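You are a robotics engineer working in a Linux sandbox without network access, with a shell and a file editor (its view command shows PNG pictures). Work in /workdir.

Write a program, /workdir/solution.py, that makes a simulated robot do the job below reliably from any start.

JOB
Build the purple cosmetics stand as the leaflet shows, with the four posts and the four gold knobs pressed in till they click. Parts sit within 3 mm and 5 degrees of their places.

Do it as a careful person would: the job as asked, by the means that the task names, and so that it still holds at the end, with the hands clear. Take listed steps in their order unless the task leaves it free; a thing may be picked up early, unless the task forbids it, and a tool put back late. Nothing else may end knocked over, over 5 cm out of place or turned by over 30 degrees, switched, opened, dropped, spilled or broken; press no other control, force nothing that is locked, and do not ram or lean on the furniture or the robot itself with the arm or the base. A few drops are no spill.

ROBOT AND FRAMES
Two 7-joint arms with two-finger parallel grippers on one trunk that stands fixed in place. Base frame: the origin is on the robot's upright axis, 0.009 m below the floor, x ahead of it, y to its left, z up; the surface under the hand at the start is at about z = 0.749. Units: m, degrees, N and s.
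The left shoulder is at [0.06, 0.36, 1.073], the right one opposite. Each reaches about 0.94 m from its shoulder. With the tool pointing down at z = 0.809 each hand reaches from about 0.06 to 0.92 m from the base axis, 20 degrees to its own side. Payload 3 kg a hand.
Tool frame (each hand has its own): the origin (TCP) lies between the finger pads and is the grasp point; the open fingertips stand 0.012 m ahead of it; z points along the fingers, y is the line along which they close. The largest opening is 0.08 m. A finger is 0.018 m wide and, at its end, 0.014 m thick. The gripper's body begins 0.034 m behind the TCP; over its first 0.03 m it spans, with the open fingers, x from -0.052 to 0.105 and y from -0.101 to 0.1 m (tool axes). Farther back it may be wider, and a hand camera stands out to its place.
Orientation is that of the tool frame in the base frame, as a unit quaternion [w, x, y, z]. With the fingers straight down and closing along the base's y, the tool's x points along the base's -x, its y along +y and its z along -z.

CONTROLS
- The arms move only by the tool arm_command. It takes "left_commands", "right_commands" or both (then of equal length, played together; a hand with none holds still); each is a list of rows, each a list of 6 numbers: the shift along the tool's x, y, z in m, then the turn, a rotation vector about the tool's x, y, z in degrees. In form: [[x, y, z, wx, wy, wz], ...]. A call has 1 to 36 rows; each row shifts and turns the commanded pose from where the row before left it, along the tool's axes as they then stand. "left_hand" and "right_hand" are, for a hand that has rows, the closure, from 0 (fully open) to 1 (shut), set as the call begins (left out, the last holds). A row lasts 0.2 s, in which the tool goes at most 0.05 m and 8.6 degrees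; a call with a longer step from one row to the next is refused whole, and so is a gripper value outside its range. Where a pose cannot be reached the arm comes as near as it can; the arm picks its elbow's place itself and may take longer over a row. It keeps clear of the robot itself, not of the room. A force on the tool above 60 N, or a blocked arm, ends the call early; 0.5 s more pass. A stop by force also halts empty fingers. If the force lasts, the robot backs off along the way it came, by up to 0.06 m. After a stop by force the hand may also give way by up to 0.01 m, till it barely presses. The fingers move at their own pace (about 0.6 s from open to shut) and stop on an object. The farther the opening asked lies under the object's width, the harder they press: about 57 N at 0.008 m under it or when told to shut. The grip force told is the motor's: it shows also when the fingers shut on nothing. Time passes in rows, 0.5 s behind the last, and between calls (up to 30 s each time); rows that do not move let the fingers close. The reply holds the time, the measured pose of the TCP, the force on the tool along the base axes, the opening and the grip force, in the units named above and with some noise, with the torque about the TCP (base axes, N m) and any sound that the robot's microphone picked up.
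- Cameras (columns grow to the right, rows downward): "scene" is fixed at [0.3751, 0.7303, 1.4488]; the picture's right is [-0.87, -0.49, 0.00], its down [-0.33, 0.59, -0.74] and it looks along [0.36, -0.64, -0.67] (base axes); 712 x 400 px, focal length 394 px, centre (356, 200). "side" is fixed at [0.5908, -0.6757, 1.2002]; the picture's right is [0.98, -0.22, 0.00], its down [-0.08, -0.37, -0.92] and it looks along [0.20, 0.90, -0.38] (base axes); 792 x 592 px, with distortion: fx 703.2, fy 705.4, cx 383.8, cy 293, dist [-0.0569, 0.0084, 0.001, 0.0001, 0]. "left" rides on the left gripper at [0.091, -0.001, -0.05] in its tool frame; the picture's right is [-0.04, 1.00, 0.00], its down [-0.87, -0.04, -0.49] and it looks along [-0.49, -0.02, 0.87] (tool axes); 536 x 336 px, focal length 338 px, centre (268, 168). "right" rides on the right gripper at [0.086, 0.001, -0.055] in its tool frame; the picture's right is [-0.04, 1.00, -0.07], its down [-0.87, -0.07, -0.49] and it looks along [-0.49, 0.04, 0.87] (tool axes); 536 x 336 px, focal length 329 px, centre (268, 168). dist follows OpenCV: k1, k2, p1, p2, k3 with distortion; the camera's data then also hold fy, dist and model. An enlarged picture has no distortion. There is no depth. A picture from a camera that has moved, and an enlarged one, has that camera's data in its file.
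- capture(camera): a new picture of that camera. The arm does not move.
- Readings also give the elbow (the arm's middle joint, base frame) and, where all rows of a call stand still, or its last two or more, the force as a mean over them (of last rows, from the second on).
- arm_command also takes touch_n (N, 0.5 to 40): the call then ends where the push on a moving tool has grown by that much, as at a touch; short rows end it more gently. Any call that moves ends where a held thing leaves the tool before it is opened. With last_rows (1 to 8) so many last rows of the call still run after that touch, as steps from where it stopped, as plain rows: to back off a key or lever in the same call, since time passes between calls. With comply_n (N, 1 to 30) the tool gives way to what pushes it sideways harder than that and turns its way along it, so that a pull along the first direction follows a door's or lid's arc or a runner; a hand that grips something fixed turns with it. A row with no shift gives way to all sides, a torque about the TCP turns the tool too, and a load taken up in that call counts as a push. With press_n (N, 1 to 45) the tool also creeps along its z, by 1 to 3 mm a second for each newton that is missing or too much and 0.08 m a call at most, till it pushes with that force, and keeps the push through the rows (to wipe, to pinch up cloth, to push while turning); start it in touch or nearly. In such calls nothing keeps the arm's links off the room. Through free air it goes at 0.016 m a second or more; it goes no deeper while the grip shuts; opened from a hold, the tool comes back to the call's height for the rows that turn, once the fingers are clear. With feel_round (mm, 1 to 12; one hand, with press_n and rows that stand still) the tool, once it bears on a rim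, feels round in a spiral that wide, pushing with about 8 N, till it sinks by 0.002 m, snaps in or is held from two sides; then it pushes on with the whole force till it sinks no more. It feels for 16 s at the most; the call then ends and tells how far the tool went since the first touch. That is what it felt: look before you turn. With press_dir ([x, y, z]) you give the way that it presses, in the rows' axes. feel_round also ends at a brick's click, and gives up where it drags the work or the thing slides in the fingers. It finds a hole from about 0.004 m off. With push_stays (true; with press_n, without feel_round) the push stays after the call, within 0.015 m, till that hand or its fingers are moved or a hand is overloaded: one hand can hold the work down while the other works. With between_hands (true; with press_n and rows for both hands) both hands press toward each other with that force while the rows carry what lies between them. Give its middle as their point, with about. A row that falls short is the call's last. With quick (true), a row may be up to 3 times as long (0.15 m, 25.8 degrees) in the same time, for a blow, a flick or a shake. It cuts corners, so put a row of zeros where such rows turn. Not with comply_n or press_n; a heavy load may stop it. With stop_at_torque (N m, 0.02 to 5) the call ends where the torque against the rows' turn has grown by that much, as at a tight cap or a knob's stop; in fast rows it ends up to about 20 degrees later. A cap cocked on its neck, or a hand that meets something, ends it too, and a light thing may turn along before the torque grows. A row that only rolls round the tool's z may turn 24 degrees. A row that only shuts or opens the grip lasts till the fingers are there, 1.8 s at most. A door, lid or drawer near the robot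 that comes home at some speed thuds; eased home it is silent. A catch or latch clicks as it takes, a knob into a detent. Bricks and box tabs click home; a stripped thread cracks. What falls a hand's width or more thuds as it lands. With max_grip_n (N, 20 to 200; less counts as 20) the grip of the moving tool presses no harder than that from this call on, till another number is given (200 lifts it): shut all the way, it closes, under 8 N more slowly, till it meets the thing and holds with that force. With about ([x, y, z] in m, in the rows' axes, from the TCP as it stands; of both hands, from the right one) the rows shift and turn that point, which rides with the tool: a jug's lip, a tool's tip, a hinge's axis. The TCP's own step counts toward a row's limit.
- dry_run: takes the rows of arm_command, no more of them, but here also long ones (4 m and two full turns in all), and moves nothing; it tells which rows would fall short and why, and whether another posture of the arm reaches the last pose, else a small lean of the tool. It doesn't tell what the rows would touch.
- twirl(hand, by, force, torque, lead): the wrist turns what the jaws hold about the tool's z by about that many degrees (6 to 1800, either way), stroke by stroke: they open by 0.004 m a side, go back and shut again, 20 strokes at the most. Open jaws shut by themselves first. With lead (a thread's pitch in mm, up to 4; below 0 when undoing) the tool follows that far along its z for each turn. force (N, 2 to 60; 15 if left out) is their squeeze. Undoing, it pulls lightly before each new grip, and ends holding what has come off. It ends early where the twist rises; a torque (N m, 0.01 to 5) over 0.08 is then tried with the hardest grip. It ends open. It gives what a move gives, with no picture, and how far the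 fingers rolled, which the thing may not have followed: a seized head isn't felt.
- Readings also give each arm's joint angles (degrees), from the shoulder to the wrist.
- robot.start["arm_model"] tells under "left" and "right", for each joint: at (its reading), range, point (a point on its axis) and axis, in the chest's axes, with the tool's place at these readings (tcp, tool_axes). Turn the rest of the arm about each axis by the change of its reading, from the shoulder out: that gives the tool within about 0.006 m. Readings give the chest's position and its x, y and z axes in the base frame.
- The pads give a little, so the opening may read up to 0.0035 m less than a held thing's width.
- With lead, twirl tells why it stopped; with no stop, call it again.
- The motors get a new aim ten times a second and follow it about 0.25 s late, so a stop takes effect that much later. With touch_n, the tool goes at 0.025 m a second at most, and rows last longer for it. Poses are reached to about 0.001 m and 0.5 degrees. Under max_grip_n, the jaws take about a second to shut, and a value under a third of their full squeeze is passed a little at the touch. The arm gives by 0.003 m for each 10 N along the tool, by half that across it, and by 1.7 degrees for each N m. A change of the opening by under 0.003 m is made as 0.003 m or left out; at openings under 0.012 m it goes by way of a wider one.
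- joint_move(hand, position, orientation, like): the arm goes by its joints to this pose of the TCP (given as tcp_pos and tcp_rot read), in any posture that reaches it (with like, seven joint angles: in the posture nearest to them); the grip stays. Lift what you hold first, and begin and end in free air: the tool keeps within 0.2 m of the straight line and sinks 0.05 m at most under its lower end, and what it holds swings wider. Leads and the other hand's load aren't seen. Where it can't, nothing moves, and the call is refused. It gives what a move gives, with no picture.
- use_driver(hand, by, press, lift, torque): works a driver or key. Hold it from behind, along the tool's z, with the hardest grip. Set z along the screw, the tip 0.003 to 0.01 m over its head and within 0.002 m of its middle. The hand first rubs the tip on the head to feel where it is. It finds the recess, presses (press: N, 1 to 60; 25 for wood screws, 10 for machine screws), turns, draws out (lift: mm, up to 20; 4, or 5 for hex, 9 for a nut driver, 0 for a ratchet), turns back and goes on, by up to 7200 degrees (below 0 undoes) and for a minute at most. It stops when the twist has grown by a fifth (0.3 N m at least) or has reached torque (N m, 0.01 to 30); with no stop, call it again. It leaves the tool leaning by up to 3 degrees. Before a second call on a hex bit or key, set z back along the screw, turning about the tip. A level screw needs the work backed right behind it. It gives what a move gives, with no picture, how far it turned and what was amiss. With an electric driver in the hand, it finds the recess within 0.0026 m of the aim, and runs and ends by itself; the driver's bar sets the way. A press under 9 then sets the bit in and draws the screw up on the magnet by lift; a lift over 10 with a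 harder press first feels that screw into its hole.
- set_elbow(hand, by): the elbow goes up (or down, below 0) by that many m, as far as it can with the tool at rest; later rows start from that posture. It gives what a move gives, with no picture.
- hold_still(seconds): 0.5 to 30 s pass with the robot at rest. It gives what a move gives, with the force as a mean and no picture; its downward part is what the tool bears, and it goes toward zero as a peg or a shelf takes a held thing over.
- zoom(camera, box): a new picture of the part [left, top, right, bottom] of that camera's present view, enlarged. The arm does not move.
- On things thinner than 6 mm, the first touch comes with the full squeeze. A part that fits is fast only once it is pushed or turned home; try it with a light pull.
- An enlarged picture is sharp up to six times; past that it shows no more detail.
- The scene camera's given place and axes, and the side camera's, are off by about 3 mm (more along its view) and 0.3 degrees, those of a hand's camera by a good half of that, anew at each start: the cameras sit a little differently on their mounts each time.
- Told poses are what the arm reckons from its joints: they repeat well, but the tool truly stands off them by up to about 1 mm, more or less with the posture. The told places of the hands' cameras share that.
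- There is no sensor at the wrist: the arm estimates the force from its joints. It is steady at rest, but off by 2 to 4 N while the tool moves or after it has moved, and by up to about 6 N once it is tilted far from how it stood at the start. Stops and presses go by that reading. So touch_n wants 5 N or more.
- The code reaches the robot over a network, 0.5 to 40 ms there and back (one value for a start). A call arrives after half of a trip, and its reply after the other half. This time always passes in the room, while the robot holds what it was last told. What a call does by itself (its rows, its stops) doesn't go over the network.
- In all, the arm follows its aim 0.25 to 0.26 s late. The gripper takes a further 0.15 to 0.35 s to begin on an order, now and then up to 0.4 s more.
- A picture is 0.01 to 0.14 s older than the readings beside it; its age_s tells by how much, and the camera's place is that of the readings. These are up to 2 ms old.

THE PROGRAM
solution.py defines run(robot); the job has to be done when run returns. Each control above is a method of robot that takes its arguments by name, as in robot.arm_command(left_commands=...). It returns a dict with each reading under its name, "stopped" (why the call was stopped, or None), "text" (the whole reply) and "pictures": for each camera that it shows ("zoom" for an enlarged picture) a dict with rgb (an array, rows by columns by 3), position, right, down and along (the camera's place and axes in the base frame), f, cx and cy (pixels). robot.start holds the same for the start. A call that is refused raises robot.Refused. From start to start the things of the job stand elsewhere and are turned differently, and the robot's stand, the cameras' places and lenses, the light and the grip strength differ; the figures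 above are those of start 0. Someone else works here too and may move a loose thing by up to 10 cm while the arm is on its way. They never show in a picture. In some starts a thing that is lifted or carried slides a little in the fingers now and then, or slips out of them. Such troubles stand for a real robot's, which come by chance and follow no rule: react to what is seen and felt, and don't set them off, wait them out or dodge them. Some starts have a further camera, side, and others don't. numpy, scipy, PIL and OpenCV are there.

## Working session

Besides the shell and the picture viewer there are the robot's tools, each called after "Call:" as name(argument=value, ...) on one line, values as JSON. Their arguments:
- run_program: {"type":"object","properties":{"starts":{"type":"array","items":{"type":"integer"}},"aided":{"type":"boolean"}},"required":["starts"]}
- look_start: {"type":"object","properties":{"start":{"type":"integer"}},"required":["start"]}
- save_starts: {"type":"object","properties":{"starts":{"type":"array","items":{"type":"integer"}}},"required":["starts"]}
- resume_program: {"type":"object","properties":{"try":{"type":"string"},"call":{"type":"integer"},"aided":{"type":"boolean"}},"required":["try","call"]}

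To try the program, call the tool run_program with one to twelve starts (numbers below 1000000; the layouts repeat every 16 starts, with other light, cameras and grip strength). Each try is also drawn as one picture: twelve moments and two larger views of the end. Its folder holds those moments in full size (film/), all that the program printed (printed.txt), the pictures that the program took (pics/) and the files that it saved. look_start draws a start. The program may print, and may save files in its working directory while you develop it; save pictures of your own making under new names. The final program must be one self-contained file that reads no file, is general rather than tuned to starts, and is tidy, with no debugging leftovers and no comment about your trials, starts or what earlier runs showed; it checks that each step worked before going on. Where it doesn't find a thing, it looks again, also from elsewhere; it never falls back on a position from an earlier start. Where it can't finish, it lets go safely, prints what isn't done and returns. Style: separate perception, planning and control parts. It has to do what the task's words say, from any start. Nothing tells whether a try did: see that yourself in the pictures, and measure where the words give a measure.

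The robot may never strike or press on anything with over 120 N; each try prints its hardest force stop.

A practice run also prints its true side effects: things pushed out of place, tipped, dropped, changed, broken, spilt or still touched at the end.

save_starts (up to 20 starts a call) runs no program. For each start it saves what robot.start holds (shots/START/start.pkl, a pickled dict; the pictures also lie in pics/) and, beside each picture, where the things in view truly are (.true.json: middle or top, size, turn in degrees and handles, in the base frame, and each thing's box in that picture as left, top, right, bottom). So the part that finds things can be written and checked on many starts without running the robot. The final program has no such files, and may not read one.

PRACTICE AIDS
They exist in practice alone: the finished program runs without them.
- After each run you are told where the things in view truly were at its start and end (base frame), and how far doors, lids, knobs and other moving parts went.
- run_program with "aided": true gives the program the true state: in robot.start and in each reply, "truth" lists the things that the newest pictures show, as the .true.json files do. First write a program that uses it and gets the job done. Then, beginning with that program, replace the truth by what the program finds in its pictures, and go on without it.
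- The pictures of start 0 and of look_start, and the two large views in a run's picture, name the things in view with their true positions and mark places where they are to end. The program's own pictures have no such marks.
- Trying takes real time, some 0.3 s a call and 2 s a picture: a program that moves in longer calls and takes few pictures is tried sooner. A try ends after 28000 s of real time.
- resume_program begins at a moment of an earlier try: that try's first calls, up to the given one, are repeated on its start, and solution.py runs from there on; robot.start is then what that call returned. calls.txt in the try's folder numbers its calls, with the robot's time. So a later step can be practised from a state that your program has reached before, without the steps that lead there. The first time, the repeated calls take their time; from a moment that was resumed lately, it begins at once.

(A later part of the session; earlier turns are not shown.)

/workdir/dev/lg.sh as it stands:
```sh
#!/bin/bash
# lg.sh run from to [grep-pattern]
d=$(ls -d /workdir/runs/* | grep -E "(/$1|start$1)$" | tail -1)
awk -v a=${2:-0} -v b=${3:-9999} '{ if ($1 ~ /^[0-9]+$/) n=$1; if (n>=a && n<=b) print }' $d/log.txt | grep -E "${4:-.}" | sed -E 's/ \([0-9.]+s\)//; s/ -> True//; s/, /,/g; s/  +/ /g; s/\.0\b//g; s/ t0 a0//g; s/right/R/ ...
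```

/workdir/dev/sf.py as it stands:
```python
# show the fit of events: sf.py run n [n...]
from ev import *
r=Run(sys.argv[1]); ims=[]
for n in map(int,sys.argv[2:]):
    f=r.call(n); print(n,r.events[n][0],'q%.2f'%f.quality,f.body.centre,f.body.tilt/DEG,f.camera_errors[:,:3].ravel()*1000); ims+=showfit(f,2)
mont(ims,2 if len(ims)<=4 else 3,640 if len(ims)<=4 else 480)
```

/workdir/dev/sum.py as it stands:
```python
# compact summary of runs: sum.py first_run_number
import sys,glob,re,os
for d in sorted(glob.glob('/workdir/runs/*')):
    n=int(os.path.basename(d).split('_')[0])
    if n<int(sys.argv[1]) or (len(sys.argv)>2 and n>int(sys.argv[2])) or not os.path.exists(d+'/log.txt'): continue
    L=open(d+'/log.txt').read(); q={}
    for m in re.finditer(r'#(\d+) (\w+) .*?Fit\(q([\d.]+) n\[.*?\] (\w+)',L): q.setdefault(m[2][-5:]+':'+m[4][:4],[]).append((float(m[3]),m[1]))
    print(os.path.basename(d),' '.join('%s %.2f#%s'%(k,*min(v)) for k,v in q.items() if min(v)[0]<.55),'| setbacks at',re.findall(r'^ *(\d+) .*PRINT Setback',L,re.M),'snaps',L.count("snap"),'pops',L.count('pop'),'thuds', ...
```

View /workdir/start0/pics/000_scene.png

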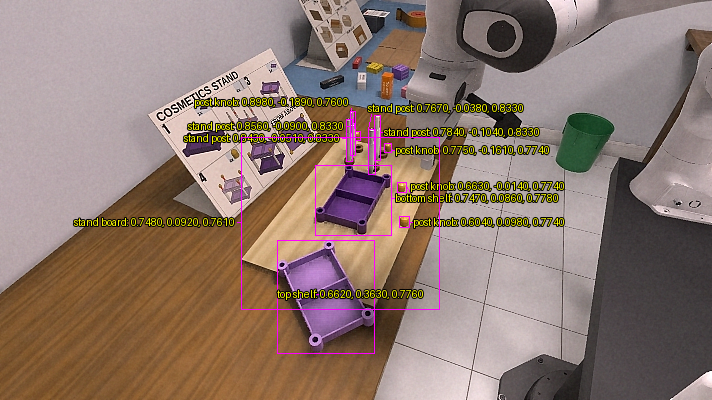

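Call:
run_program(starts=[6400,6401,6402,6403,6404,6405,6406,6407,6408,6409,6410,6411])

```text
start 6400: the program ran to its end; ended at 1293 s after 652 calls; force stops 0; side effects: none; picture: runs/045_start6400/film.png
truly, at the start (base frame, m): bottom shelf middle [0.747, 0.085, 0.778], turned 98.0 degrees; top shelf middle [0.662, 0.362, 0.776], turned 146.0 degrees; stand post middle [0.767, -0.038, 0.833], turned 163.0 degrees; stand post middle [0.843, -0.051, 0.833], turned 30.0 degrees; stand post middle [0.784, -0.105, 0.833], turned -14.0 degrees; stand post middle [0.856, -0.091, 0.833], turned 120.0 degrees; post knob middle [0.775, -0.161, 0.774], turned 152.0 degrees; post knob middle [0.898, -0.19, 0.76], turned -170.0 degrees; post knob middle [0.604, 0.097, 0.774], turned -69.0 degrees; post knob middle [0.663, -0.014, 0.774], turned 154.0 degrees; stand board middle [0.748, 0.092, 0.761], turned -83.0 degrees
truly, at the end (base frame, m): bottom shelf middle [0.673, 0.087, 0.778], turned 97.0 degrees; top shelf middle [0.673, 0.087, 0.895], turned -83.0 degrees; stand post middle [0.608, 0.17, 0.849], turned -168.0 degrees; stand post middle [0.715, 0.183, 0.849], turned 37.0 degrees; stand post middle [0.63, -0.009, 0.849], turned -1.0 degrees; stand post middle [0.737, 0.004, 0.849], turned 150.0 degrees; post knob middle [0.737, 0.004, 0.922], turned 143.0 degrees; post knob middle [0.715, 0.183, 0.922], turned -149.0 degrees; post knob middle [0.608, 0.17, 0.922], turned 8.0 degrees; post knob middle [0.63, -0.009, 0.922], turned -162.0 degrees
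Setback: the right hand did not get hold of the knob.
The stand is built.

start 6401: the program ran to its end; ended at 1258 s after 596 calls; force stops 0; side effects: none; picture: runs/045_start6401/film.png
truly, at the start (base frame, m): bottom shelf middle [0.727, 0.003, 0.781], turned 174.0 degrees; top shelf middle [0.737, 0.257, 0.781], turned -153.0 degrees; stand post middle [0.787, -0.109, 0.84], turned -15.0 degrees; stand post middle [0.83, -0.108, 0.84], turned 179.0 degrees; stand post middle [0.791, -0.18, 0.84], turned -59.0 degrees; stand post middle [0.861, -0.192, 0.84], turned -56.0 degrees; post knob middle [0.603, 0.113, 0.777], turned 137.0 degrees; post knob middle [0.91, -0.265, 0.762], turned -105.0 degrees; post knob middle [0.784, -0.286, 0.762], turned -29.0 degrees; post knob middle [0.625, -0.213, 0.777], turned -77.0 degrees; stand board middle [0.756, 0.034, 0.763], turned -84.0 degrees
truly, at the end (base frame, m): bottom shelf middle [0.729, 0.003, 0.781], turned 174.0 degrees; top shelf middle [0.729, 0.003, 0.906], turned 174.0 degrees; stand post middle [0.639, 0.07, 0.857], turned 27.0 degrees; stand post middle [0.818, -0.065, 0.857], turned -174.0 degrees; stand post middle [0.626, -0.044, 0.857], turned -47.0 degrees; stand post middle [0.831, 0.049, 0.857], turned -87.0 degrees; post knob middle [0.626, -0.044, 0.935], turned 146.0 degrees; post knob middle [0.831, 0.049, 0.935], turned 26.0 degrees; post knob middle [0.818, -0.065, 0.935], turned -50.0 degrees; post knob middle [0.639, 0.07, 0.935], turned -128.0 degrees
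Setback: the right hand did not get hold of the knob.
The stand is built.

start 6402: the program ran to its end; ended at 823 s after 424 calls; force stops 0; side effects: none; picture: runs/045_start6402/film.png
truly, at the start (base frame, m): bottom shelf middle [0.76, -0.05, 0.765], turned -8.0 degrees; top shelf middle [0.757, 0.195, 0.765], turned 51.0 degrees; stand post middle [0.757, -0.203, 0.82], turned 166.0 degrees; stand post middle [0.809, -0.189, 0.82], turned -76.0 degrees; stand post middle [0.731, -0.276, 0.82], turned 26.0 degrees; stand post middle [0.82, -0.245, 0.82], turned 165.0 degrees; post knob middle [0.624, -0.165, 0.762], turned 52.0 degrees; post knob middle [0.621, -0.218, 0.762], turned 42.0 degrees; post knob middle [0.6, -0.019, 0.749], turned 93.0 degrees; post knob middle [0.63, -0.318, 0.749], turned -35.0 degrees; stand board middle [0.765, -0.053, 0.75], turned -93.0 degrees
truly, at the end (base frame, m): bottom shelf middle [0.761, -0.05, 0.765], turned -8.0 degrees; top shelf middle [0.761, -0.05, 0.88], turned -8.0 degrees; stand post middle [0.667, -0.09, 0.835], turned 170.0 degrees; stand post middle [0.841, -0.114, 0.835], turned -116.0 degrees; stand post middle [0.681, 0.014, 0.835], turned 46.0 degrees; stand post middle [0.856, -0.01, 0.835], turned 130.0 degrees; post knob middle [0.841, -0.114, 0.907], turned -31.0 degrees; post knob middle [0.667, -0.09, 0.907], turned 26.0 degrees; post knob middle [0.856, -0.01, 0.907], turned 86.0 degrees; post knob middle [0.681, 0.014, 0.907], turned -5.0 degrees
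The stand is built.

start 6403: the program ran to its end; ended at 1140 s after 556 calls; force stops 0; side effects: none; picture: runs/045_start6403/film.png
truly, at the start (base frame, m): bottom shelf middle [0.625, 0.167, 0.771], turned 23.0 degrees; top shelf middle [0.722, 0.376, 0.771], turned -177.0 degrees; stand post middle [0.723, -0.046, 0.831], turned 177.0 degrees; stand post middle [0.819, -0.059, 0.831], turned -32.0 degrees; stand post middle [0.757, -0.115, 0.831], turned 63.0 degrees; stand post middle [0.824, -0.09, 0.831], turned -61.0 degrees; post knob middle [0.588, 0.038, 0.767], turned 98.0 degrees; post knob middle [0.845, -0.244, 0.753], turned -137.0 degrees; post knob middle [0.662, 0.016, 0.767], turned -91.0 degrees; post knob middle [0.689, -0.259, 0.753], turned -152.0 degrees; stand board middle [0.735, 0.12, 0.754], turned -84.0 degrees
truly, at the end (base frame, m): bottom shelf middle [0.656, 0.097, 0.771], turned -78.0 degrees; top shelf middle [0.657, 0.097, 0.897], turned -78.0 degrees; stand post middle [0.619, -0.009, 0.847], turned -172.0 degrees; stand post middle [0.693, 0.203, 0.847], turned -29.0 degrees; stand post middle [0.581, 0.18, 0.847], turned 86.0 degrees; stand post middle [0.732, 0.014, 0.847], turned -34.0 degrees; post knob middle [0.732, 0.014, 0.926], turned 80.0 degrees; post knob middle [0.693, 0.203, 0.926], turned -80.0 degrees; post knob middle [0.619, -0.009, 0.926], turned 3.0 degrees; post knob middle [0.581, 0.18, 0.926], turned -111.0 degrees
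The stand is built.

start 6404: the program ran to its end; ended at 898 s after 395 calls; force stops 0; side effects: none; picture: runs/045_start6404/film.png
truly, at the start (base frame, m): bottom shelf middle [0.631, 0.05, 0.776], turned -160.0 degrees; top shelf middle [0.706, 0.328, 0.776], turned 98.0 degrees; stand post middle [0.735, -0.073, 0.831], turned 63.0 degrees; stand post middle [0.831, -0.07, 0.831], turned 91.0 degrees; stand post middle [0.743, -0.131, 0.831], turned 139.0 degrees; stand post middle [0.822, -0.157, 0.831], turned -78.0 degrees; post knob middle [0.514, 0.179, 0.758], turned -89.0 degrees; post knob middle [0.674, -0.235, 0.759], turned -33.0 degrees; post knob middle [0.871, -0.255, 0.759], turned -111.0 degrees; post knob middle [0.641, -0.17, 0.772], turned -163.0 degrees; stand board middle [0.743, 0.074, 0.76], turned -85.0 degrees
truly, at the end (base frame, m): bottom shelf middle [0.674, 0.059, 0.776], turned 100.0 degrees; top shelf middle [0.674, 0.058, 0.891], turned 100.0 degrees; stand post middle [0.637, -0.038, 0.846], turned 71.0 degrees; stand post middle [0.711, 0.155, 0.846], turned 108.0 degrees; stand post middle [0.607, 0.137, 0.846], turned 163.0 degrees; stand post middle [0.741, -0.02, 0.846], turned -61.0 degrees; post knob middle [0.579, 0.634, 0.758], turned 6.0 degrees; post knob middle [0.674, -0.235, 0.759], turned -33.0 degrees; post knob middle [0.871, -0.255, 0.759], turned -111.0 degrees; post knob middle [0.641, -0.17, 0.772], turned -163.0 degrees
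Setback: there is nowhere to put the knob.
Setback: there is nowhere to put the knob.
Setback: there is nowhere to put the knob.
Setback: there is nowhere to put the knob.
Setback: there is nowhere to put the knob.
Setback: there is nowhere to put the knob.
Setback: there is nowhere to put the knob.
Setback: there is nowhere to put the knob.
Setback: there is nowhere to put the knob.
Setback: there is nowhere to put the knob.
Setback: there is nowhere to put the knob.
Not done; still to be put on and pressed home: 4 x knob.

start 6405: the program ran to its end; ended at 729 s after 402 calls; force stops 0; side effects: none; picture: runs/045_start6405/film.png
truly, at the start (base frame, m): bottom shelf middle [0.748, -0.117, 0.776], turned 83.0 degrees; top shelf middle [0.789, 0.087, 0.776], turned -179.0 degrees; stand post middle [0.752, -0.263, 0.836], turned 80.0 degrees; stand post middle [0.809, -0.285, 0.836], turned -77.0 degrees; stand post middle [0.739, -0.357, 0.836], turned 9.0 degrees; stand post middle [0.824, -0.366, 0.836], turned -34.0 degrees; post knob middle [0.661, -0.268, 0.772], turned 49.0 degrees; post knob middle [0.784, -0.372, 0.772], turned 135.0 degrees; post knob middle [0.703, -0.291, 0.772], turned -45.0 degrees; post knob middle [0.595, -0.3, 0.772], turned -165.0 degrees; stand board middle [0.769, -0.099, 0.759], turned -96.0 degrees
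truly, at the end (base frame, m): bottom shelf middle [0.75, -0.117, 0.776], turned 83.0 degrees; top shelf middle [0.75, -0.117, 0.902], turned -97.0 degrees; stand post middle [0.704, -0.013, 0.853], turned 132.0 degrees; stand post middle [0.795, -0.22, 0.853], turned -75.0 degrees; stand post middle [0.681, -0.206, 0.853], turned 27.0 degrees; stand post middle [0.819, -0.027, 0.853], turned -48.0 degrees; post knob middle [0.704, -0.013, 0.932], turned 21.0 degrees; post knob middle [0.819, -0.027, 0.932], turned 87.0 degrees; post knob middle [0.795, -0.22, 0.932], turned -44.0 degrees; post knob middle [0.681, -0.206, 0.932], turned -143.0 degrees
The stand is built.

start 6406: the program ran to its end; ended at 775 s after 409 calls; force stops 0; side effects: none; picture: runs/045_start6406/film.png
truly, at the start (base frame, m): bottom shelf middle [0.779, -0.004, 0.765], turned -92.0 degrees; top shelf middle [0.756, 0.225, 0.765], turned 20.0 degrees; stand post middle [0.771, -0.188, 0.825], turned -22.0 degrees; stand post middle [0.86, -0.206, 0.825], turned 152.0 degrees; stand post middle [0.761, -0.239, 0.825], turned -146.0 degrees; stand post middle [0.831, -0.249, 0.825], turned -59.0 degrees; post knob middle [0.678, -0.255, 0.761], turned 114.0 degrees; post knob middle [0.614, -0.12, 0.761], turned 75.0 degrees; post knob middle [0.598, -0.007, 0.761], turned 114.0 degrees; post knob middle [0.624, -0.305, 0.761], turned -62.0 degrees; stand board middle [0.764, -0.024, 0.748], turned -88.0 degrees
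truly, at the end (base frame, m): bottom shelf middle [0.721, -0.023, 0.765], turned -62.0 degrees; top shelf middle [0.721, -0.023, 0.891], turned -62.0 degrees; stand post middle [0.716, -0.135, 0.841], turned -16.0 degrees; stand post middle [0.817, -0.081, 0.841], turned -164.0 degrees; stand post middle [0.625, 0.035, 0.841], turned -117.0 degrees; stand post middle [0.726, 0.089, 0.841], turned -54.0 degrees; post knob middle [0.726, 0.089, 0.92], turned 45.0 degrees; post knob middle [0.716, -0.135, 0.92], turned 103.0 degrees; post knob middle [0.817, -0.081, 0.92], turned 157.0 degrees; post knob middle [0.625, 0.035, 0.92], turned -101.0 degrees
The stand is built.

start 6407: the program ran to its end; ended at 729 s after 402 calls; force stops 0; side effects: none; picture: runs/045_start6407/film.png
truly, at the start (base frame, m): bottom shelf middle [0.707, -0.26, 0.771], turned -30.0 degrees; top shelf middle [0.792, -0.035, 0.771], turned 146.0 degrees; stand post middle [0.669, -0.411, 0.829], turned 144.0 degrees; stand post middle [0.742, -0.388, 0.829], turned -13.0 degrees; stand post middle [0.667, -0.452, 0.829], turned 175.0 degrees; stand post middle [0.726, -0.459, 0.829], turned 116.0 degrees; post knob middle [0.577, -0.167, 0.767], turned -112.0 degrees; post knob middle [0.554, -0.538, 0.753], turned -12.0 degrees; post knob middle [0.663, -0.58, 0.753], turned 180.0 degrees; post knob middle [0.627, -0.483, 0.767], turned 27.0 degrees; stand board middle [0.72, -0.228, 0.754], turned -103.0 degrees
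truly, at the end (base frame, m): bottom shelf middle [0.71, -0.262, 0.771], turned -30.0 degrees; top shelf middle [0.711, -0.262, 0.894], turned 150.0 degrees; stand post middle [0.764, -0.357, 0.846], turned 138.0 degrees; stand post middle [0.6, -0.264, 0.846], turned 27.0 degrees; stand post middle [0.656, -0.166, 0.846], turned -109.0 degrees; stand post middle [0.82, -0.259, 0.846], turned 137.0 degrees; post knob middle [0.656, -0.166, 0.922], turned -173.0 degrees; post knob middle [0.6, -0.264, 0.922], turned 41.0 degrees; post knob middle [0.82, -0.259, 0.922], turned 150.0 degrees; post knob middle [0.764, -0.357, 0.922], turned 42.0 degrees
Setback: the post slipped out of the right hand.
The stand is built.

start 6408: the program ran to its end; ended at 805 s after 412 calls; force stops 0; side effects: none; picture: runs/045_start6408/film.png
truly, at the start (base frame, m): bottom shelf middle [0.767, 0.058, 0.767], turned 50.0 degrees; top shelf middle [0.779, 0.305, 0.767], turned 29.0 degrees; stand post middle [0.788, -0.101, 0.825], turned 58.0 degrees; stand post middle [0.868, -0.095, 0.825], turned -106.0 degrees; stand post middle [0.794, -0.171, 0.825], turned 67.0 degrees; stand post middle [0.881, -0.189, 0.825], turned 156.0 degrees; post knob middle [0.639, -0.176, 0.763], turned 110.0 degrees; post knob middle [0.731, -0.203, 0.763], turned -40.0 degrees; post knob middle [0.798, -0.233, 0.749], turned -70.0 degrees; post knob middle [0.754, -0.259, 0.749], turned -165.0 degrees; stand board middle [0.776, 0.058, 0.75], turned -86.0 degrees; perfume box middle [0.855, -0.541, 0.781], turned -178.0 degrees
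truly, at the end (base frame, m): bottom shelf middle [0.696, 0.026, 0.767], turned 100.0 degrees; top shelf middle [0.696, 0.026, 0.889], turned 100.0 degrees; stand post middle [0.657, -0.076, 0.841], turned 58.0 degrees; stand post middle [0.735, 0.129, 0.841], turned -97.0 degrees; stand post middle [0.625, 0.109, 0.841], turned 93.0 degrees; stand post middle [0.768, -0.057, 0.841], turned -145.0 degrees; post knob middle [0.625, 0.109, 0.918], turned 164.0 degrees; post knob middle [0.657, -0.076, 0.918], turned -32.0 degrees; post knob middle [0.735, 0.129, 0.918], turned -121.0 degrees; post knob middle [0.768, -0.057, 0.918], turned -163.0 degrees
The stand is built.

start 6409: the program ran to its end; ended at 837 s after 425 calls; force stops 0; side effects: none; picture: runs/045_start6409/film.png
truly, at the start (base frame, m): bottom shelf middle [0.621, -0.102, 0.775], turned -4.0 degrees; top shelf middle [0.662, 0.211, 0.775], turned 143.0 degrees; stand post middle [0.692, -0.24, 0.836], turned 58.0 degrees; stand post middle [0.8, -0.235, 0.836], turned -25.0 degrees; stand post middle [0.695, -0.32, 0.836], turned -125.0 degrees; stand post middle [0.797, -0.307, 0.836], turned -89.0 degrees; post knob middle [0.632, -0.343, 0.771], turned 78.0 degrees; post knob middle [0.547, -0.216, 0.771], turned -129.0 degrees; post knob middle [0.586, -0.249, 0.771], turned 50.0 degrees; post knob middle [0.824, -0.326, 0.771], turned 162.0 degrees
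truly, at the end (base frame, m): bottom shelf middle [0.672, -0.081, 0.775], turned -4.0 degrees; top shelf middle [0.672, -0.081, 0.902], turned -4.0 degrees; stand post middle [0.766, -0.145, 0.852], turned 72.0 degrees; stand post middle [0.773, -0.029, 0.852], turned -26.0 degrees; stand post middle [0.579, -0.016, 0.852], turned -91.0 degrees; stand post middle [0.571, -0.132, 0.852], turned -72.0 degrees; post knob middle [0.579, -0.016, 0.932], turned 59.0 degrees; post knob middle [0.766, -0.145, 0.932], turned -178.0 degrees; post knob middle [0.773, -0.029, 0.932], turned -29.0 degrees; post knob middle [0.571, -0.132, 0.932], turned -107.0 degrees
Setback: the top shelf slipped out of the left hand.
The stand is built.

start 6410: the program ran to its end; ended at 685 s after 385 calls; force stops 0; side effects: none; picture: runs/045_start6410/film.png
truly, at the start (base frame, m): bottom shelf middle [0.667, -0.019, 0.764], turned -12.0 degrees; top shelf middle [0.672, 0.219, 0.764], turned -170.0 degrees; stand post middle [0.702, -0.125, 0.82], turned 98.0 degrees; stand post middle [0.799, -0.127, 0.82], turned 43.0 degrees; stand post middle [0.746, -0.188, 0.82], turned 61.0 degrees; stand post middle [0.786, -0.187, 0.82], turned 138.0 degrees; post knob middle [0.659, -0.22, 0.76], turned -94.0 degrees; post knob middle [0.907, -0.262, 0.746], turned -129.0 degrees; post knob middle [0.627, -0.145, 0.76], turned 108.0 degrees; post knob middle [0.691, -0.241, 0.76], turned -65.0 degrees; stand board middle [0.707, 0.019, 0.747], turned -84.0 degrees
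truly, at the end (base frame, m): bottom shelf middle [0.668, -0.018, 0.764], turned -12.0 degrees; top shelf middle [0.669, -0.018, 0.881], turned 168.0 degrees; stand post middle [0.591, 0.054, 0.835], turned 119.0 degrees; stand post middle [0.768, 0.015, 0.835], turned 1.0 degrees; stand post middle [0.745, -0.09, 0.835], turned 88.0 degrees; stand post middle [0.568, -0.052, 0.835], turned 157.0 degrees; post knob middle [0.745, -0.09, 0.908], turned -151.0 degrees; post knob middle [0.768, 0.015, 0.908], turned -149.0 degrees; post knob middle [0.591, 0.054, 0.908], turned 125.0 degrees; post knob middle [0.568, -0.052, 0.908], turned -41.0 degrees
The stand is built.

start 6411: the program ran to its end; ended at 1312 s after 611 calls; force stops 0; side effects: none; picture: runs/045_start6411/film.png
truly, at the start (base frame, m): bottom shelf middle [0.784, -0.051, 0.761], turned -135.0 degrees; top shelf middle [0.753, 0.211, 0.761], turned 47.0 degrees; stand post middle [0.759, -0.187, 0.817], turned 77.0 degrees; stand post middle [0.859, -0.195, 0.817], turned -126.0 degrees; stand post middle [0.761, -0.277, 0.817], turned 60.0 degrees; stand post middle [0.854, -0.264, 0.817], turned -64.0 degrees; post knob middle [0.611, -0.233, 0.757], turned -154.0 degrees; post knob middle [0.891, -0.267, 0.757], turned -71.0 degrees; post knob middle [0.628, -0.068, 0.757], turned 153.0 degrees; post knob middle [0.707, -0.352, 0.744], turned 87.0 degrees; stand board middle [0.771, -0.054, 0.745], turned -93.0 degrees; perfume box middle [0.784, -0.642, 0.751], turned -116.0 degrees
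truly, at the end (base frame, m): bottom shelf middle [0.693, -0.038, 0.761], turned 94.0 degrees; top shelf middle [0.693, -0.038, 0.879], turned 93.0 degrees; stand post middle [0.752, -0.126, 0.833], turned 77.0 degrees; stand post middle [0.644, -0.132, 0.833], turned -46.0 degrees; stand post middle [0.633, 0.049, 0.833], turned 90.0 degrees; stand post middle [0.741, 0.056, 0.833], turned -45.0 degrees; post knob middle [0.752, -0.126, 0.907], turned 150.0 degrees; post knob middle [0.741, 0.056, 0.907], turned -31.0 degrees; post knob middle [0.655, 0.021, 0.878], turned -101.0 degrees; post knob middle [0.633, 0.049, 0.907], turned 78.0 degrees
Setback: the knob does not look seated.
Setback: the knob is not where it was.
Setback: no hand can take a knob as it lies.
Setback: no hand can take a knob as it lies.
Setback: no hand can take a knob as it lies.
Setback: no hand can take a knob as it lies.
Setback: no hand can take a knob as it lies.
Setback: no hand can take a knob as it lies.
Setback: no hand can take a knob as it lies.
Setback: no hand can take a knob as it lies.
Setback: no hand can take a knob as it lies.
Not done; still to be put on and pressed home: 1 x knob.
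```

```bash
cd /workdir; python dev/sum.py 45; W=230 dev/lg.sh 045_start6404 285 330 | cut -c1-260 | head -60
```

```text
045_start6400  | setbacks at ['65'] snaps 8 pops 0 thuds 0 feel 0 tip 5 setdown 3 cpu ['242']
045_start6401  | setbacks at ['290'] snaps 8 pops 0 thuds 0 feel 0 tip 3 setdown 1 cpu ['272']
045_start6402  | setbacks at [] snaps 8 pops 0 thuds 0 feel 1 tip 2 setdown 0 cpu ['130']
045_start6403  | setbacks at [] snaps 8 pops 0 thuds 0 feel 0 tip 2 setdown 3 cpu ['209']
045_start6404 track:bott 0.52#59 _hand:knob 0.46#70 | setbacks at ['306', '317', '326', '336', '346', '355', '363', '371', '379', '387', '387'] snaps 4 pops 0 thuds 0 feel 0 tip 0 setdown 1 cpu ['256']
045_start6405 _hand:knob 0.54#82 | setbacks at [] snaps 8 pops 0 thuds 0 feel 0 tip 0 setdown 0 cpu ['92']
045_start6406  | setbacks at [] snaps 8 pops 0 thuds 0 feel 0 tip 0 setdown 1 cpu ['121']
045_start6407  | setbacks at ['103'] snaps 8 pops 0 thuds 0 feel 0 tip 0 setdown 0 cpu ['97']
045_start6408  | setbacks at [] snaps 8 pops 0 thuds 0 feel 0 tip 1 setdown 1 cpu ['118']
045_start6409 _hand:knob 0.51#72 | setbacks at ['227'] snaps 8 pops 0 thuds 0 feel 0 tip 0 setdown 1 cpu ['145']
045_start6410 track:bott 0.48#44 | setbacks at [] snaps 8 pops 0 thuds 0 feel 0 tip 0 setdown 0 cpu ['84']
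045_start6411 osely:knob 0.46#127 efine:knob 0.44#78 | setbacks at ['386', '503', '550', '560', '567', '574', '581', '588', '595', '602', '609'] snaps 7 pops 0 thuds 0 feel 1 tip 1 setdown 1 cpu ['246']
 287 601.2 #68 fit_in_hand knob@[634.1,273.4,852.6] t89.7 a29.8 P[626.6,269.6,858.5] l14.7 y30 -> Fit(q0.52 n[207,149] knob@[633,271.3,855.5] t88.8 a27.1)
 294 612.6 lower L P[627.7,272.1,787.6] l15.9 y32.9 -> 0.0001
 298 612.6 #69 fit_in_hand knob@[633.8,274.6,784.5] t89.9 a30 P[627.5,272.6,787.7] l15.8 y32.9 -> Fit(q0.55 n[203,116] knob@[634.5,276.6,782.1] t90.4 a33.2)
 302 617.8 lower L P[626.8,270.4,789.9] l15.4 y29.7 -> 0.0004
 306 617.8 #70 fit_in_hand knob@[634.7,273.8,784.8] t90 a30.2 P[627.5,270.1,790.3] l15.4 y30 -> Fit(q0.46 n[214,138] knob@[631.5,271.9,787] t89.8 a33.9)
 306 617.8 put_aside L
 306 617.8 PRINT Setback: there is nowhere to put the knob.
 307 623.8 survey 
 308 628.1 travel L P[601.2,247.8,1132.3] l3.9 y-18.7
 311 635.1 travel R P[348.4,76.7,1106.7] l34.4 y-2.9
 314 644.6 . joint_move R [0.6515,-0.3557,1.1028] F [0.1,0.3,1.6] w 0.08 0.1 [-2.4,4.2,-2.7,110.5,23,63.2,-73.6] 
 314 644.6 travel R P[652,-355.8,1103.3] l20.6 y57.4
 316 650.1 travel L P[659.8,705.2,1089.5] l24.1 y-78.6
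 317 650.1 #72 track board@[744.3,74.2,754.4] t0 a-85 -> Fit(q0.88 n[275,275,323,138] board@[744.6,74.1,754.4] t0 a-85)
 317 650.1 #73 find_leaflet board@[744.6,74.1,754.4] t0 a-85 -> leaflet@[963.8,42.2,751.6] t60.5 a-83.1
 317 650.1 #71 find_stand -> Scene(bottom shelf@[675.6,58.7,776.1] t0 a-80.2 seated[0,1,2,3,4] home[0,1,2,3,4]
 )
 317 650.1 #74 likely_knobs -> [643,-171,772] [675,-235,759] [873,-255,759] [436,-152,775] [403,-137,774]
 317 650.1 deliver L
 317 650.1 put_aside L
 317 650.1 PRINT Setback: there is nowhere to put the knob.
 317 650.1 survey 
 318 661.4 travel L P[545.1,79.5,1238.3] l3.9 y1.3
 322 670.2 . joint_move R [0.3488,0.077,1.1062] F [0.9,3.9,2.8] w 0.08 0 [59.2,-14.1,2.9,135.8,-40.2,43.3,88.9] 
 322 670.2 travel R P[348.7,76.6,1106.7] l34.4 y-2.9
 325 677.6 . joint_move L [0.5381,0.5409,1.0965] F [0.4,0.2,1.3] w 0.0198 29.7 [-24.1,-7.5,-4.1,125,26.1,64.5,-98.4] 
 325 677.6 travel L P[540.2,540.2,1089.5] l24.1 y-58.6
 326 677.6 #76 track board@[744.6,74.1,754.4] t0 a-85 -> Fit(q0.82 n[255,323,275,228] board@[744.4,74.3,754.4] t0 a-85)
 326 677.6 #77 find_leaflet board@[744.4,74.3,754.4] t0 a-85 -> leaflet@[963,41.7,751.6] t60.5 a-83.1
 326 677.6 #75 find_stand -> Scene(bottom shelf@[675.3,58.6,776.1] t0 a-80.2 seated[0,1,2,3,4] home[0,1,2,3,4]
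 )
 326 677.6 #78 likely_knobs -> [642,-171,772] [873,-255,759] [675,-235,759]
 326 677.6 deliver L
 326 677.6 put_aside L
 326 677.6 PRINT Setback: there is nowhere to put the knob.
 326 677.6 survey 
 328 689.5 . joint_move L [0.544,0.0798,1.2389] F [0.2,-2,-0.3] w 0.0198 29.5 [28,2.3,1.2,90.4,2.4,90.3,30.3] 
 328 689.5 travel L P[544.9,79.6,1238.3] l3.9 y1.3
```

```bash
cd /workdir; W=230 dev/lg.sh 045_start6404 255 287 | cut -c1-260 | tail -22; cat src/b_fit.py
```

```text
 263 540.5 . arm_command L [0.6754,0.0584,0.8985] F [0.95,-1.96,5.08] w 0.0038 30.3 
 264 541.5 . arm_command L [0.6752,0.0585,0.8987] F [0.6,-2,0.6] w 0.0038 30.1 
 266 544 check_seat L 4
 268 545.7 travel R P[553.4,-144.6,1058.4] l34.4 y57.1
 269 545.7 #61 track bottom shelf@[674.3,59,776.1] t0 a-80.4 -> Fit(q0.75 n[44,144] bottom shelf@[675,58.4,776.1] t0 a-80.4)
 269 545.7 #62 refine Fit(q0.81 n[215,179] top shelf@[674.9,58.3,891] t0 a-80.2) off [-0.1 -0.1 -0.2] scale 0.9438
 269 545.7 #63 plan_transfer knob@[513.6,178,757.7] t89.5 a1.6 -> None
 269 545.7 #65 plan_transfer knob@[513.6,178,757.7] t89.5 a1.6 -> Transfer(c1.02 R knob@[513.6,178,757.7] t89.5 a1.6 hold[-6,0,13] pitch90 op37 grasp P[515.3,178.1,763.7] l0.5 y1.6 goal [502,178,758] seat None)
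 269 545.7 #66 plan_transfer knob@[513.6,178,757.7] t89.5 a1.6 -> Transfer(c6.64 L knob@[513.6,178,757.7] t89.5 a1.6 hold[-6,0,3] pitch75 op37 grasp P[505.3,177.8,763.7] l14.5 y1.6 goal [624,268,771] seat None)
 269 545.7 #64 plan_relay knob@[513.6,178,757.7] t89.5 a1.6 -> Transfer(c6.64 L knob@[513.6,178,757.7] t89.5 a1.6 hold[-6,0,3] pitch75 op37 grasp P[505.3,177.8,763.7] l14.5 y1.6 goal [624,268,771] seat None)
 269 545.7 fetch Transfer(c6.64 L knob@[513.6,178,757.7] t89.5 a1.6 hold[-6,0,3] pitch75 op37 grasp P[505.3,177.8,763.7] l14.5 y1.6 goal [624,268,771] seat None)
 271 579.9 travel L P[520.3,178.2,821.7] l14.5 y1.6
 272 579.9 #67 track knob@[513.6,178,757.7] t89.5 a1.6 -> Fit(q0.82 n[334] knob@[513.8,178.4,757.7] t89.5 a1.4)
 273 582 travel L P[505.5,178.2,763.7] l14.5 y1.4
 278 590.7 lower L P[505.5,178.2,763.7] l14.5 y1.4 -> -0.0005
 279 592.2 . arm_command L [0.5054,0.1788,0.7632] F [1.18,-1.22,0.2] w 0.0198 18 
 280 593.4 . arm_command L [0.5054,0.1788,0.7631] F [1.17,-1.24,0.2] w 0.0198 29.7 
 281 594.8 deliver L
 282 598 travel L P[626.8,269.8,777.4] l15 y30
 282 598 line_up L
 284 601.2 travel R P[515.1,73.6,1079.7] l34.4 y57.1
 287 601.2 #68 fit_in_hand knob@[634.1,273.4,852.6] t89.7 a29.8 P[626.6,269.6,858.5] l14.7 y30 -> Fit(q0.52 n[207,149] knob@[633,271.3,855.5] t88.8 a27.1)


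# ======================================================================================================
# Perception: pictures, and fitting a model to their edges
# ======================================================================================================

def ramp(value, low, high):
    return np.clip((value - low) / (high - low), 0, 1)


def sample(image, pixels):
    flat = pixels.reshape(-1, 2).astype(np.float32)
    rows = np.pad(flat, ((0, -len(flat) % 512 or 512), (0, 0))).reshape(-1, 512, 2)
    values = cv2.remap(image, rows, None, cv2.INTER_LINEAR, borderMode=cv2.BORDER_REPLICATE)
    return values.reshape((-1,) + image.shape[2:])[:len(flat)].reshape(pixels.shape[:-1] + image.shape[2:])


def slopes(image):
    return [cv2.Sobel(image, cv2.CV_32F, *order, scale=1 / 8) for order in ((1, 0), (0, 1))]


@dataclass(eq=False)
class View:
    """A picture with its camera (x right, y down, z along), and the robot's parts that may hide things in it."""
    source: str
    rgb: np.ndarray
    pose: np.ndarray
    f: float
    middle: np.ndarray
    screens: list = field(default_factory=list)
    cast: tuple = (0.14, 0.29)      # the hue that this camera gives to the board; at first, that of pale wood
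    maps: dict = field(default_factory=dict)

    @property
    def eye(self):
        return origin(self.pose)

    def project(self, points):
        q = (points - self.eye) @ self.pose[:3, :3]
        return self.middle + self.f * q[..., :2] / np.maximum(q[..., 2:], 1e-4)

    def pixel_size(self, points):
        return np.maximum((points - self.eye) @ self.pose[:3, 2], 0.03) / self.f

    def frames(self, pixels, border=3):
        return np.all((pixels > border) & (pixels < np.array(self.rgb.shape[1::-1]) - 1 - border), -1)

    def shows(self, points, others=()):
        """Which points are in the picture and hidden neither by the robot nor by the other bodies."""
        seen = self.frames(self.project(points))
        for bodies, slack in ((self.screens, -2 * MM), (others, -0.3 * MM)):
            for body in bodies:
                seen[seen] = ~body.blocks(self.eye, points[seen], slack)
        return seen

    def kept(self, key, make):
        if key not in self.maps:
            self.maps[key] = make()
        return self.maps[key]

    def unscreened(self):
        """1 for the pixels that look past the robot's hands, else 0."""
        def make():
            mask = np.ones(self.rgb.shape[:2], np.float32)
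            points = np.concatenate([body.skin for body in self.screens])
            points = points[self.frames(self.project(points), -20)]
            for (u, v), size in zip(self.project(points), self.pixel_size(points)):
                cv2.circle(mask, (int(u), int(v)), int(0.006 / size) + 1, 0, cv2.FILLED)
            return mask
        return self.kept("unscreened", make)

    def blurred(self, sigma):
        return self.kept(sigma, lambda: cv2.GaussianBlur(self.rgb.astype(np.float32), (0, 0), sigma))

    def tones(self):
        """Per pixel, how much redder and yellower than the board it is, and how bright; all as logarithms."""
        r, g, b = np.moveaxis(np.log(self.blurred(0.8) + 6), -1, 0)
        return np.dstack([r - g - self.cast[0], g - b - self.cast[1], g]).astype(np.float32)

    def likeness(self, colour):
        """How much each pixel has this colour, 0 to about 1."""
        def make():
            red, yellow, bright = np.moveaxis(self.tones(), -1, 0)
            if colour == "purple":
                return ramp(yellow, -0.36, -0.52) * ramp(red, -0.16, -0.06)
            if colour == "white":
                return ramp(abs(yellow + 0.22), 0.19, 0.08) * ramp(abs(red + 0.08), 0.17, 0.08) * ramp(bright, 3.8, 4.2)
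            if colour == "gold":
                return 4 * np.maximum(yellow - 0.8 * red, 0) * np.exp(1.3 * (bright - np.percentile(bright, 90)))
            hue = ramp(abs(yellow), 0.17, 0.09) * ramp(abs(red), 0.11, 0.05)
            return hue * ramp(bright - np.percentile(bright * hue, 95), -0.55, -0.25)
        return self.kept((colour, self.cast), make)

    def edge_field(self, colour, sigma):
        """Per pixel: the edge direction as (cos 2a, sin 2a), and the way out of the colour; both fade with contrast."""
        def make():
            image = self.blurred(sigma)
            gx, gy = [g * sigma / (image.mean(-1, keepdims=True) + 30) for g in slopes(image)]
            xx, yy, xy = [cv2.GaussianBlur(p.sum(-1), (0, 0), 0.7 * sigma) for p in (gx * gx, gy * gy, gx * gy)]
            total = xx + yy + 0.02 ** 2
            cx, cy = [-g * sigma for g in slopes(cv2.GaussianBlur(self.likeness(colour), (0, 0), sigma))]
            size = np.hypot(cx, cy) + 0.15
            return np.dstack([(xx - yy) / total, 2 * xy / total, cx / size, cy / size]).astype(np.float32)
        return self.kept((colour, self.cast, sigma), make)


def octave(pixels):
    """The blur, out of a few, that suits a detail of so many pixels."""
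    return float(0.8 * 1.5 ** np.clip(np.round(np.log(pixels / 0.8) / np.log(1.5)), 0, 7))


@dataclass
class Outline:
    """The edges of a body that a view should show."""
    view: View
    local: np.ndarray      # points on the body
    normal: np.ndarray     # across the edge in the picture; outward where it is the body's outline
    outer: np.ndarray      # whether it is
    found: np.ndarray = None      # the pixel where an edge was found
    strength: np.ndarray = None   # how clear that edge is, 0 to 1


def outline(body, view, others=(), gap=4):
    """The visible edges, a point about every gap pixels. The trays' rounded walls count only from afar."""
    size = view.pixel_size(body.centre)
    eye = body.local(view.eye)
    local, tangent = body.shape.edges(eye, max(gap * size, 0.7 * MM), gap * size > 3.5 * MM)
    seen = view.frames(view.project(body.at(local)))
    local, tangent = local[seen], tangent[seen]
    lifted = local + 2.5 * MM * unit(eye - local)
    seen = ~body.shape.blocks(eye, lifted) & view.shows(body.at(lifted), others)
    sunk = body.shape.distance(local) < -1.2 * MM
    seen &= sunk | ~body.shape.blocks(eye, local)
    local, tangent = local[seen], tangent[seen]
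    across = unit(np.cross(local - eye, tangent)) * max(1.5 * size, 0.6 * MM)
    ahead, behind = [body.shape.blocks(eye, eye + 3 * (local + s * across - eye), 0) for s in (1, -1)]
    across[ahead] *= -1
    normal = unit(view.project(body.at(local + tangent * MM)) - view.project(body.at(local)))[:, ::-1] * (1, -1)
    side = np.sum(normal * (view.project(body.at(local + across)) - view.project(body.at(local))), -1)
    return Outline(view, local, normal * np.sign(side)[:, None], ahead != behind)


def search(body, views, offsets, step, others=()):
    """Tries the body at all offsets, which lie step apart. Returns it at the best, and how well it matches there."""
    total, count = np.zeros(len(offsets)), 20
    for view in views:
        pixels = step / view.pixel_size(body.centre)
        edge = outline(body, view, others, gap=max(3, 1.3 * pixels))
        nx, ny = edge.normal.T
        wanted = np.stack([nx * nx - ny * ny, 2 * nx * ny, nx * edge.outer, ny * edge.outer], -1)
        wanted[~edge.outer] *= 0.6
        pixel = view.project(body.at(edge.local) + offsets[:, None])
        seen = sample(view.edge_field(body.shape.colour, octave(0.5 * pixels)), pixel)
        total += np.einsum("onk,nk,on->o", seen, wanted, view.frames(pixel))
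        count += len(nx)
    return body.moved(shift(offsets[total.argmax()])), total.max() / count


def trace(body, view, reach, others=()):
    """Looks across each edge of the body, reach to either side, for the edge in the picture."""
    edge = outline(body, view, others)
    points = body.at(edge.local)
    pixel = view.project(points)
    half = max(2.5, reach / view.pixel_size(points.mean(0) if len(points) else body.centre))
    sigma, step = octave(half / 7), half / 8
    across = pixel[:, None] + (np.arange(-12, 13) * step)[:, None] * edge.normal[:, None]
    along = edge.normal[:, None, ::-1] * (1, -1) * 1.2 * sigma
    before, on, after = [sample(view.blurred(sigma), across + k * along) for k in (-1, 0, 1)]
    level = on.mean((1, 2))[:, None] + 30
    slope = norm(np.gradient(before + on + after, axis=1)) / 3 / step * sigma / level
    sideways = norm(after - before) / 2.4 / level
    clear = slope ** 2 / (slope ** 2 + 4 * sideways ** 2 + 0.012 ** 2)
    like = sample(view.likeness(body.shape.colour), across)
    leaves = np.clip(like[:, :-6] - like[:, 6:], -1, 1) * edge.outer[:, None]
    peak = (slope[:, 3:-3] >= slope[:, 2:-4]) & (slope[:, 3:-3] > slope[:, 4:-2])
    merit = peak * (np.sqrt(slope) * clear)[:, 3:-3] * np.exp(leaves - (np.arange(-9, 10) / 7) ** 2)
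    i, k = np.arange(len(pixel)), merit.argmax(1) + 3
    a, b, c = slope[i, k - 1], slope[i, k], slope[i, k + 1]
    offset = (k - 12 + np.clip((c - a) / np.maximum(4 * b - 2 * a - 2 * c, 1e-9), -0.5, 0.5)) * step
    edge.found = pixel + offset[:, None] * edge.normal
    edge.strength = clear[i, k] * peak.any(1)
    return edge


def misfit(body, edge):
    """How far (m) each found edge lies from the model's, the way a point must go to close that, and pixel sizes."""
    view, points = edge.view, body.at(edge.local)
    pixel, size = view.project(points), view.pixel_size(points)
    depthwise = -np.sum(edge.normal * (pixel - view.middle), -1) / view.f
    way = np.column_stack([edge.normal, depthwise]) @ view.pose[:3, :3].T
    return np.sum(edge.normal * (edge.found - pixel), -1) * size, way, size


def freedom(level=0.01, height=0.01, tilt=20 * DEG, yaw=20 * DEG, scale=1e-6):
    """How far a fit may be expected to shift, turn and resize a body."""
    return np.array([level, level, height, tilt, tilt, yaw, scale])


# How far a camera may be off in its own axes: anew with each posture of the arm, and for good on its mount.
POSTURE_DOUBT = np.repeat([0.6 * MM, 0.08 * DEG], 3)
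MOUNT_DOUBT = np.array([2 * MM, 2 * MM, 4 * MM, 0.2 * DEG, 0.2 * DEG, 0.2 * DEG])


def adjusted(body, change):
    grown = replace(body, scale=body.scale * (1 + change[6]))
    return grown.moved(shift(change[:3]) @ about(body.centre, turn(change[3:6])) @ shift(body.centre - grown.centre))


def small_motion(change):
    return shift(change[:3]) @ turn(change[3:])


@dataclass
class Fit:
    body: Body
    edges: list
    camera_errors: np.ndarray

    @property
    def views(self):
        return [edge.view for edge in self.edges]

    @cached_property
    def agreement(self):
        """Per view and edge point, whether the picture has a clear edge just there."""
        result = []
        for edge in self.edges:
            error, _, size = misfit(self.body, edge)
            result.append(edge.strength * (np.abs(error) < np.maximum(0.9 * size, 0.35 * MM)))
        return result

    @property
    def quality(self):
        """The share of the expected edges that are there; the outline counts double."""
        weights = [1 + edge.outer for edge in self.edges]
        return sum(a @ w for a, w in zip(self.agreement, weights)) / (sum(w.sum() for w in weights) + 10)


def equations(body, edges):
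    """The edges' misfits, how they change with the body and with each camera, their pixel sizes and strengths."""
    parts = []
    for k, edge in enumerate(edges):
        error, way, size = misfit(body, edge)
        points, axes = body.at(edge.local), edge.view.pose[:3, :3]
        lever = points - body.centre
        rates = np.zeros((len(points), 7 + 6 * len(edges)))
        rates[:, :7] = np.column_stack([way, np.cross(lever, way), np.sum(lever * way, -1)])
        rates[:, 7 + 6 * k:13 + 6 * k] = -np.hstack([way @ axes, np.cross(points - edge.view.eye, way) @ axes])
        parts.append((error, rates, size, edge.strength))
    return [np.concatenate(column) for column in zip(*parts)]


def refine(body, views, free, reach=0.003, others=(), doubt=POSTURE_DOUBT, mount_doubt=np.zeros(6)):
    """Draws the body, and the cameras within their doubt, onto the edges, looking in ever narrower bands."""
    same_camera = [[a.source == b.source for a in views] for b in views]
    spread = np.kron(np.eye(len(views)), np.diag(doubt ** 2)) + np.kron(same_camera, np.diag(mount_doubt ** 2))
    prior = np.linalg.inv(block_diag(np.diag(free ** 2), spread))
    change, fitted, placed = np.zeros(len(prior)), body, views
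    for band in np.geomspace(reach, 0.6 * MM, 5):
        edges = [trace(fitted, view, band, others) for view in placed]
        error, rates, size, strength = equations(fitted, edges)
        step = np.zeros_like(change)
        for tolerance in (0.8, 0.5, 0.3, 0.2, 0.2):
            left = (error - rates @ step) / np.maximum(tolerance * band, 0.6 * size)
            weight = strength / (1 + left ** 2) ** 2 / (size + 0.5 * MM) ** 2
            step = np.linalg.solve(rates.T * weight @ rates + prior, rates.T @ (weight * error) - prior @ change)
        change = change + step
        fitted, camera_errors = adjusted(body, change[:7]), change[7:].reshape(-1, 6)
        placed = [replace(view, pose=view.pose @ small_motion(off)) for view, off in zip(views, camera_errors)]
    return Fit(fitted, [replace(edge, view=view) for edge, view in zip(edges, placed)], camera_errors)
```

```bash
cd /workdir/dev; python sf.py 045_start6404 68 69 70
```

```text
68 fit_in_hand q0.52 [0.633  0.2713 0.8555] 88.75139100453097 [-0.0023  0.0291 -0.0132  0.0132 -0.0292 -0.0033]
69 fit_in_hand q0.55 [0.6345 0.2766 0.7821] 90.44606441504442 [ 0.0021  0.0009 -0.0019 -0.0019 -0.0026 -0.0004]
70 fit_in_hand q0.46 [0.6315 0.2719 0.787 ] 89.81574759914345 [-0.0034 -0.0067  0.0057  0.0003  0.0087  0.002 ]
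```

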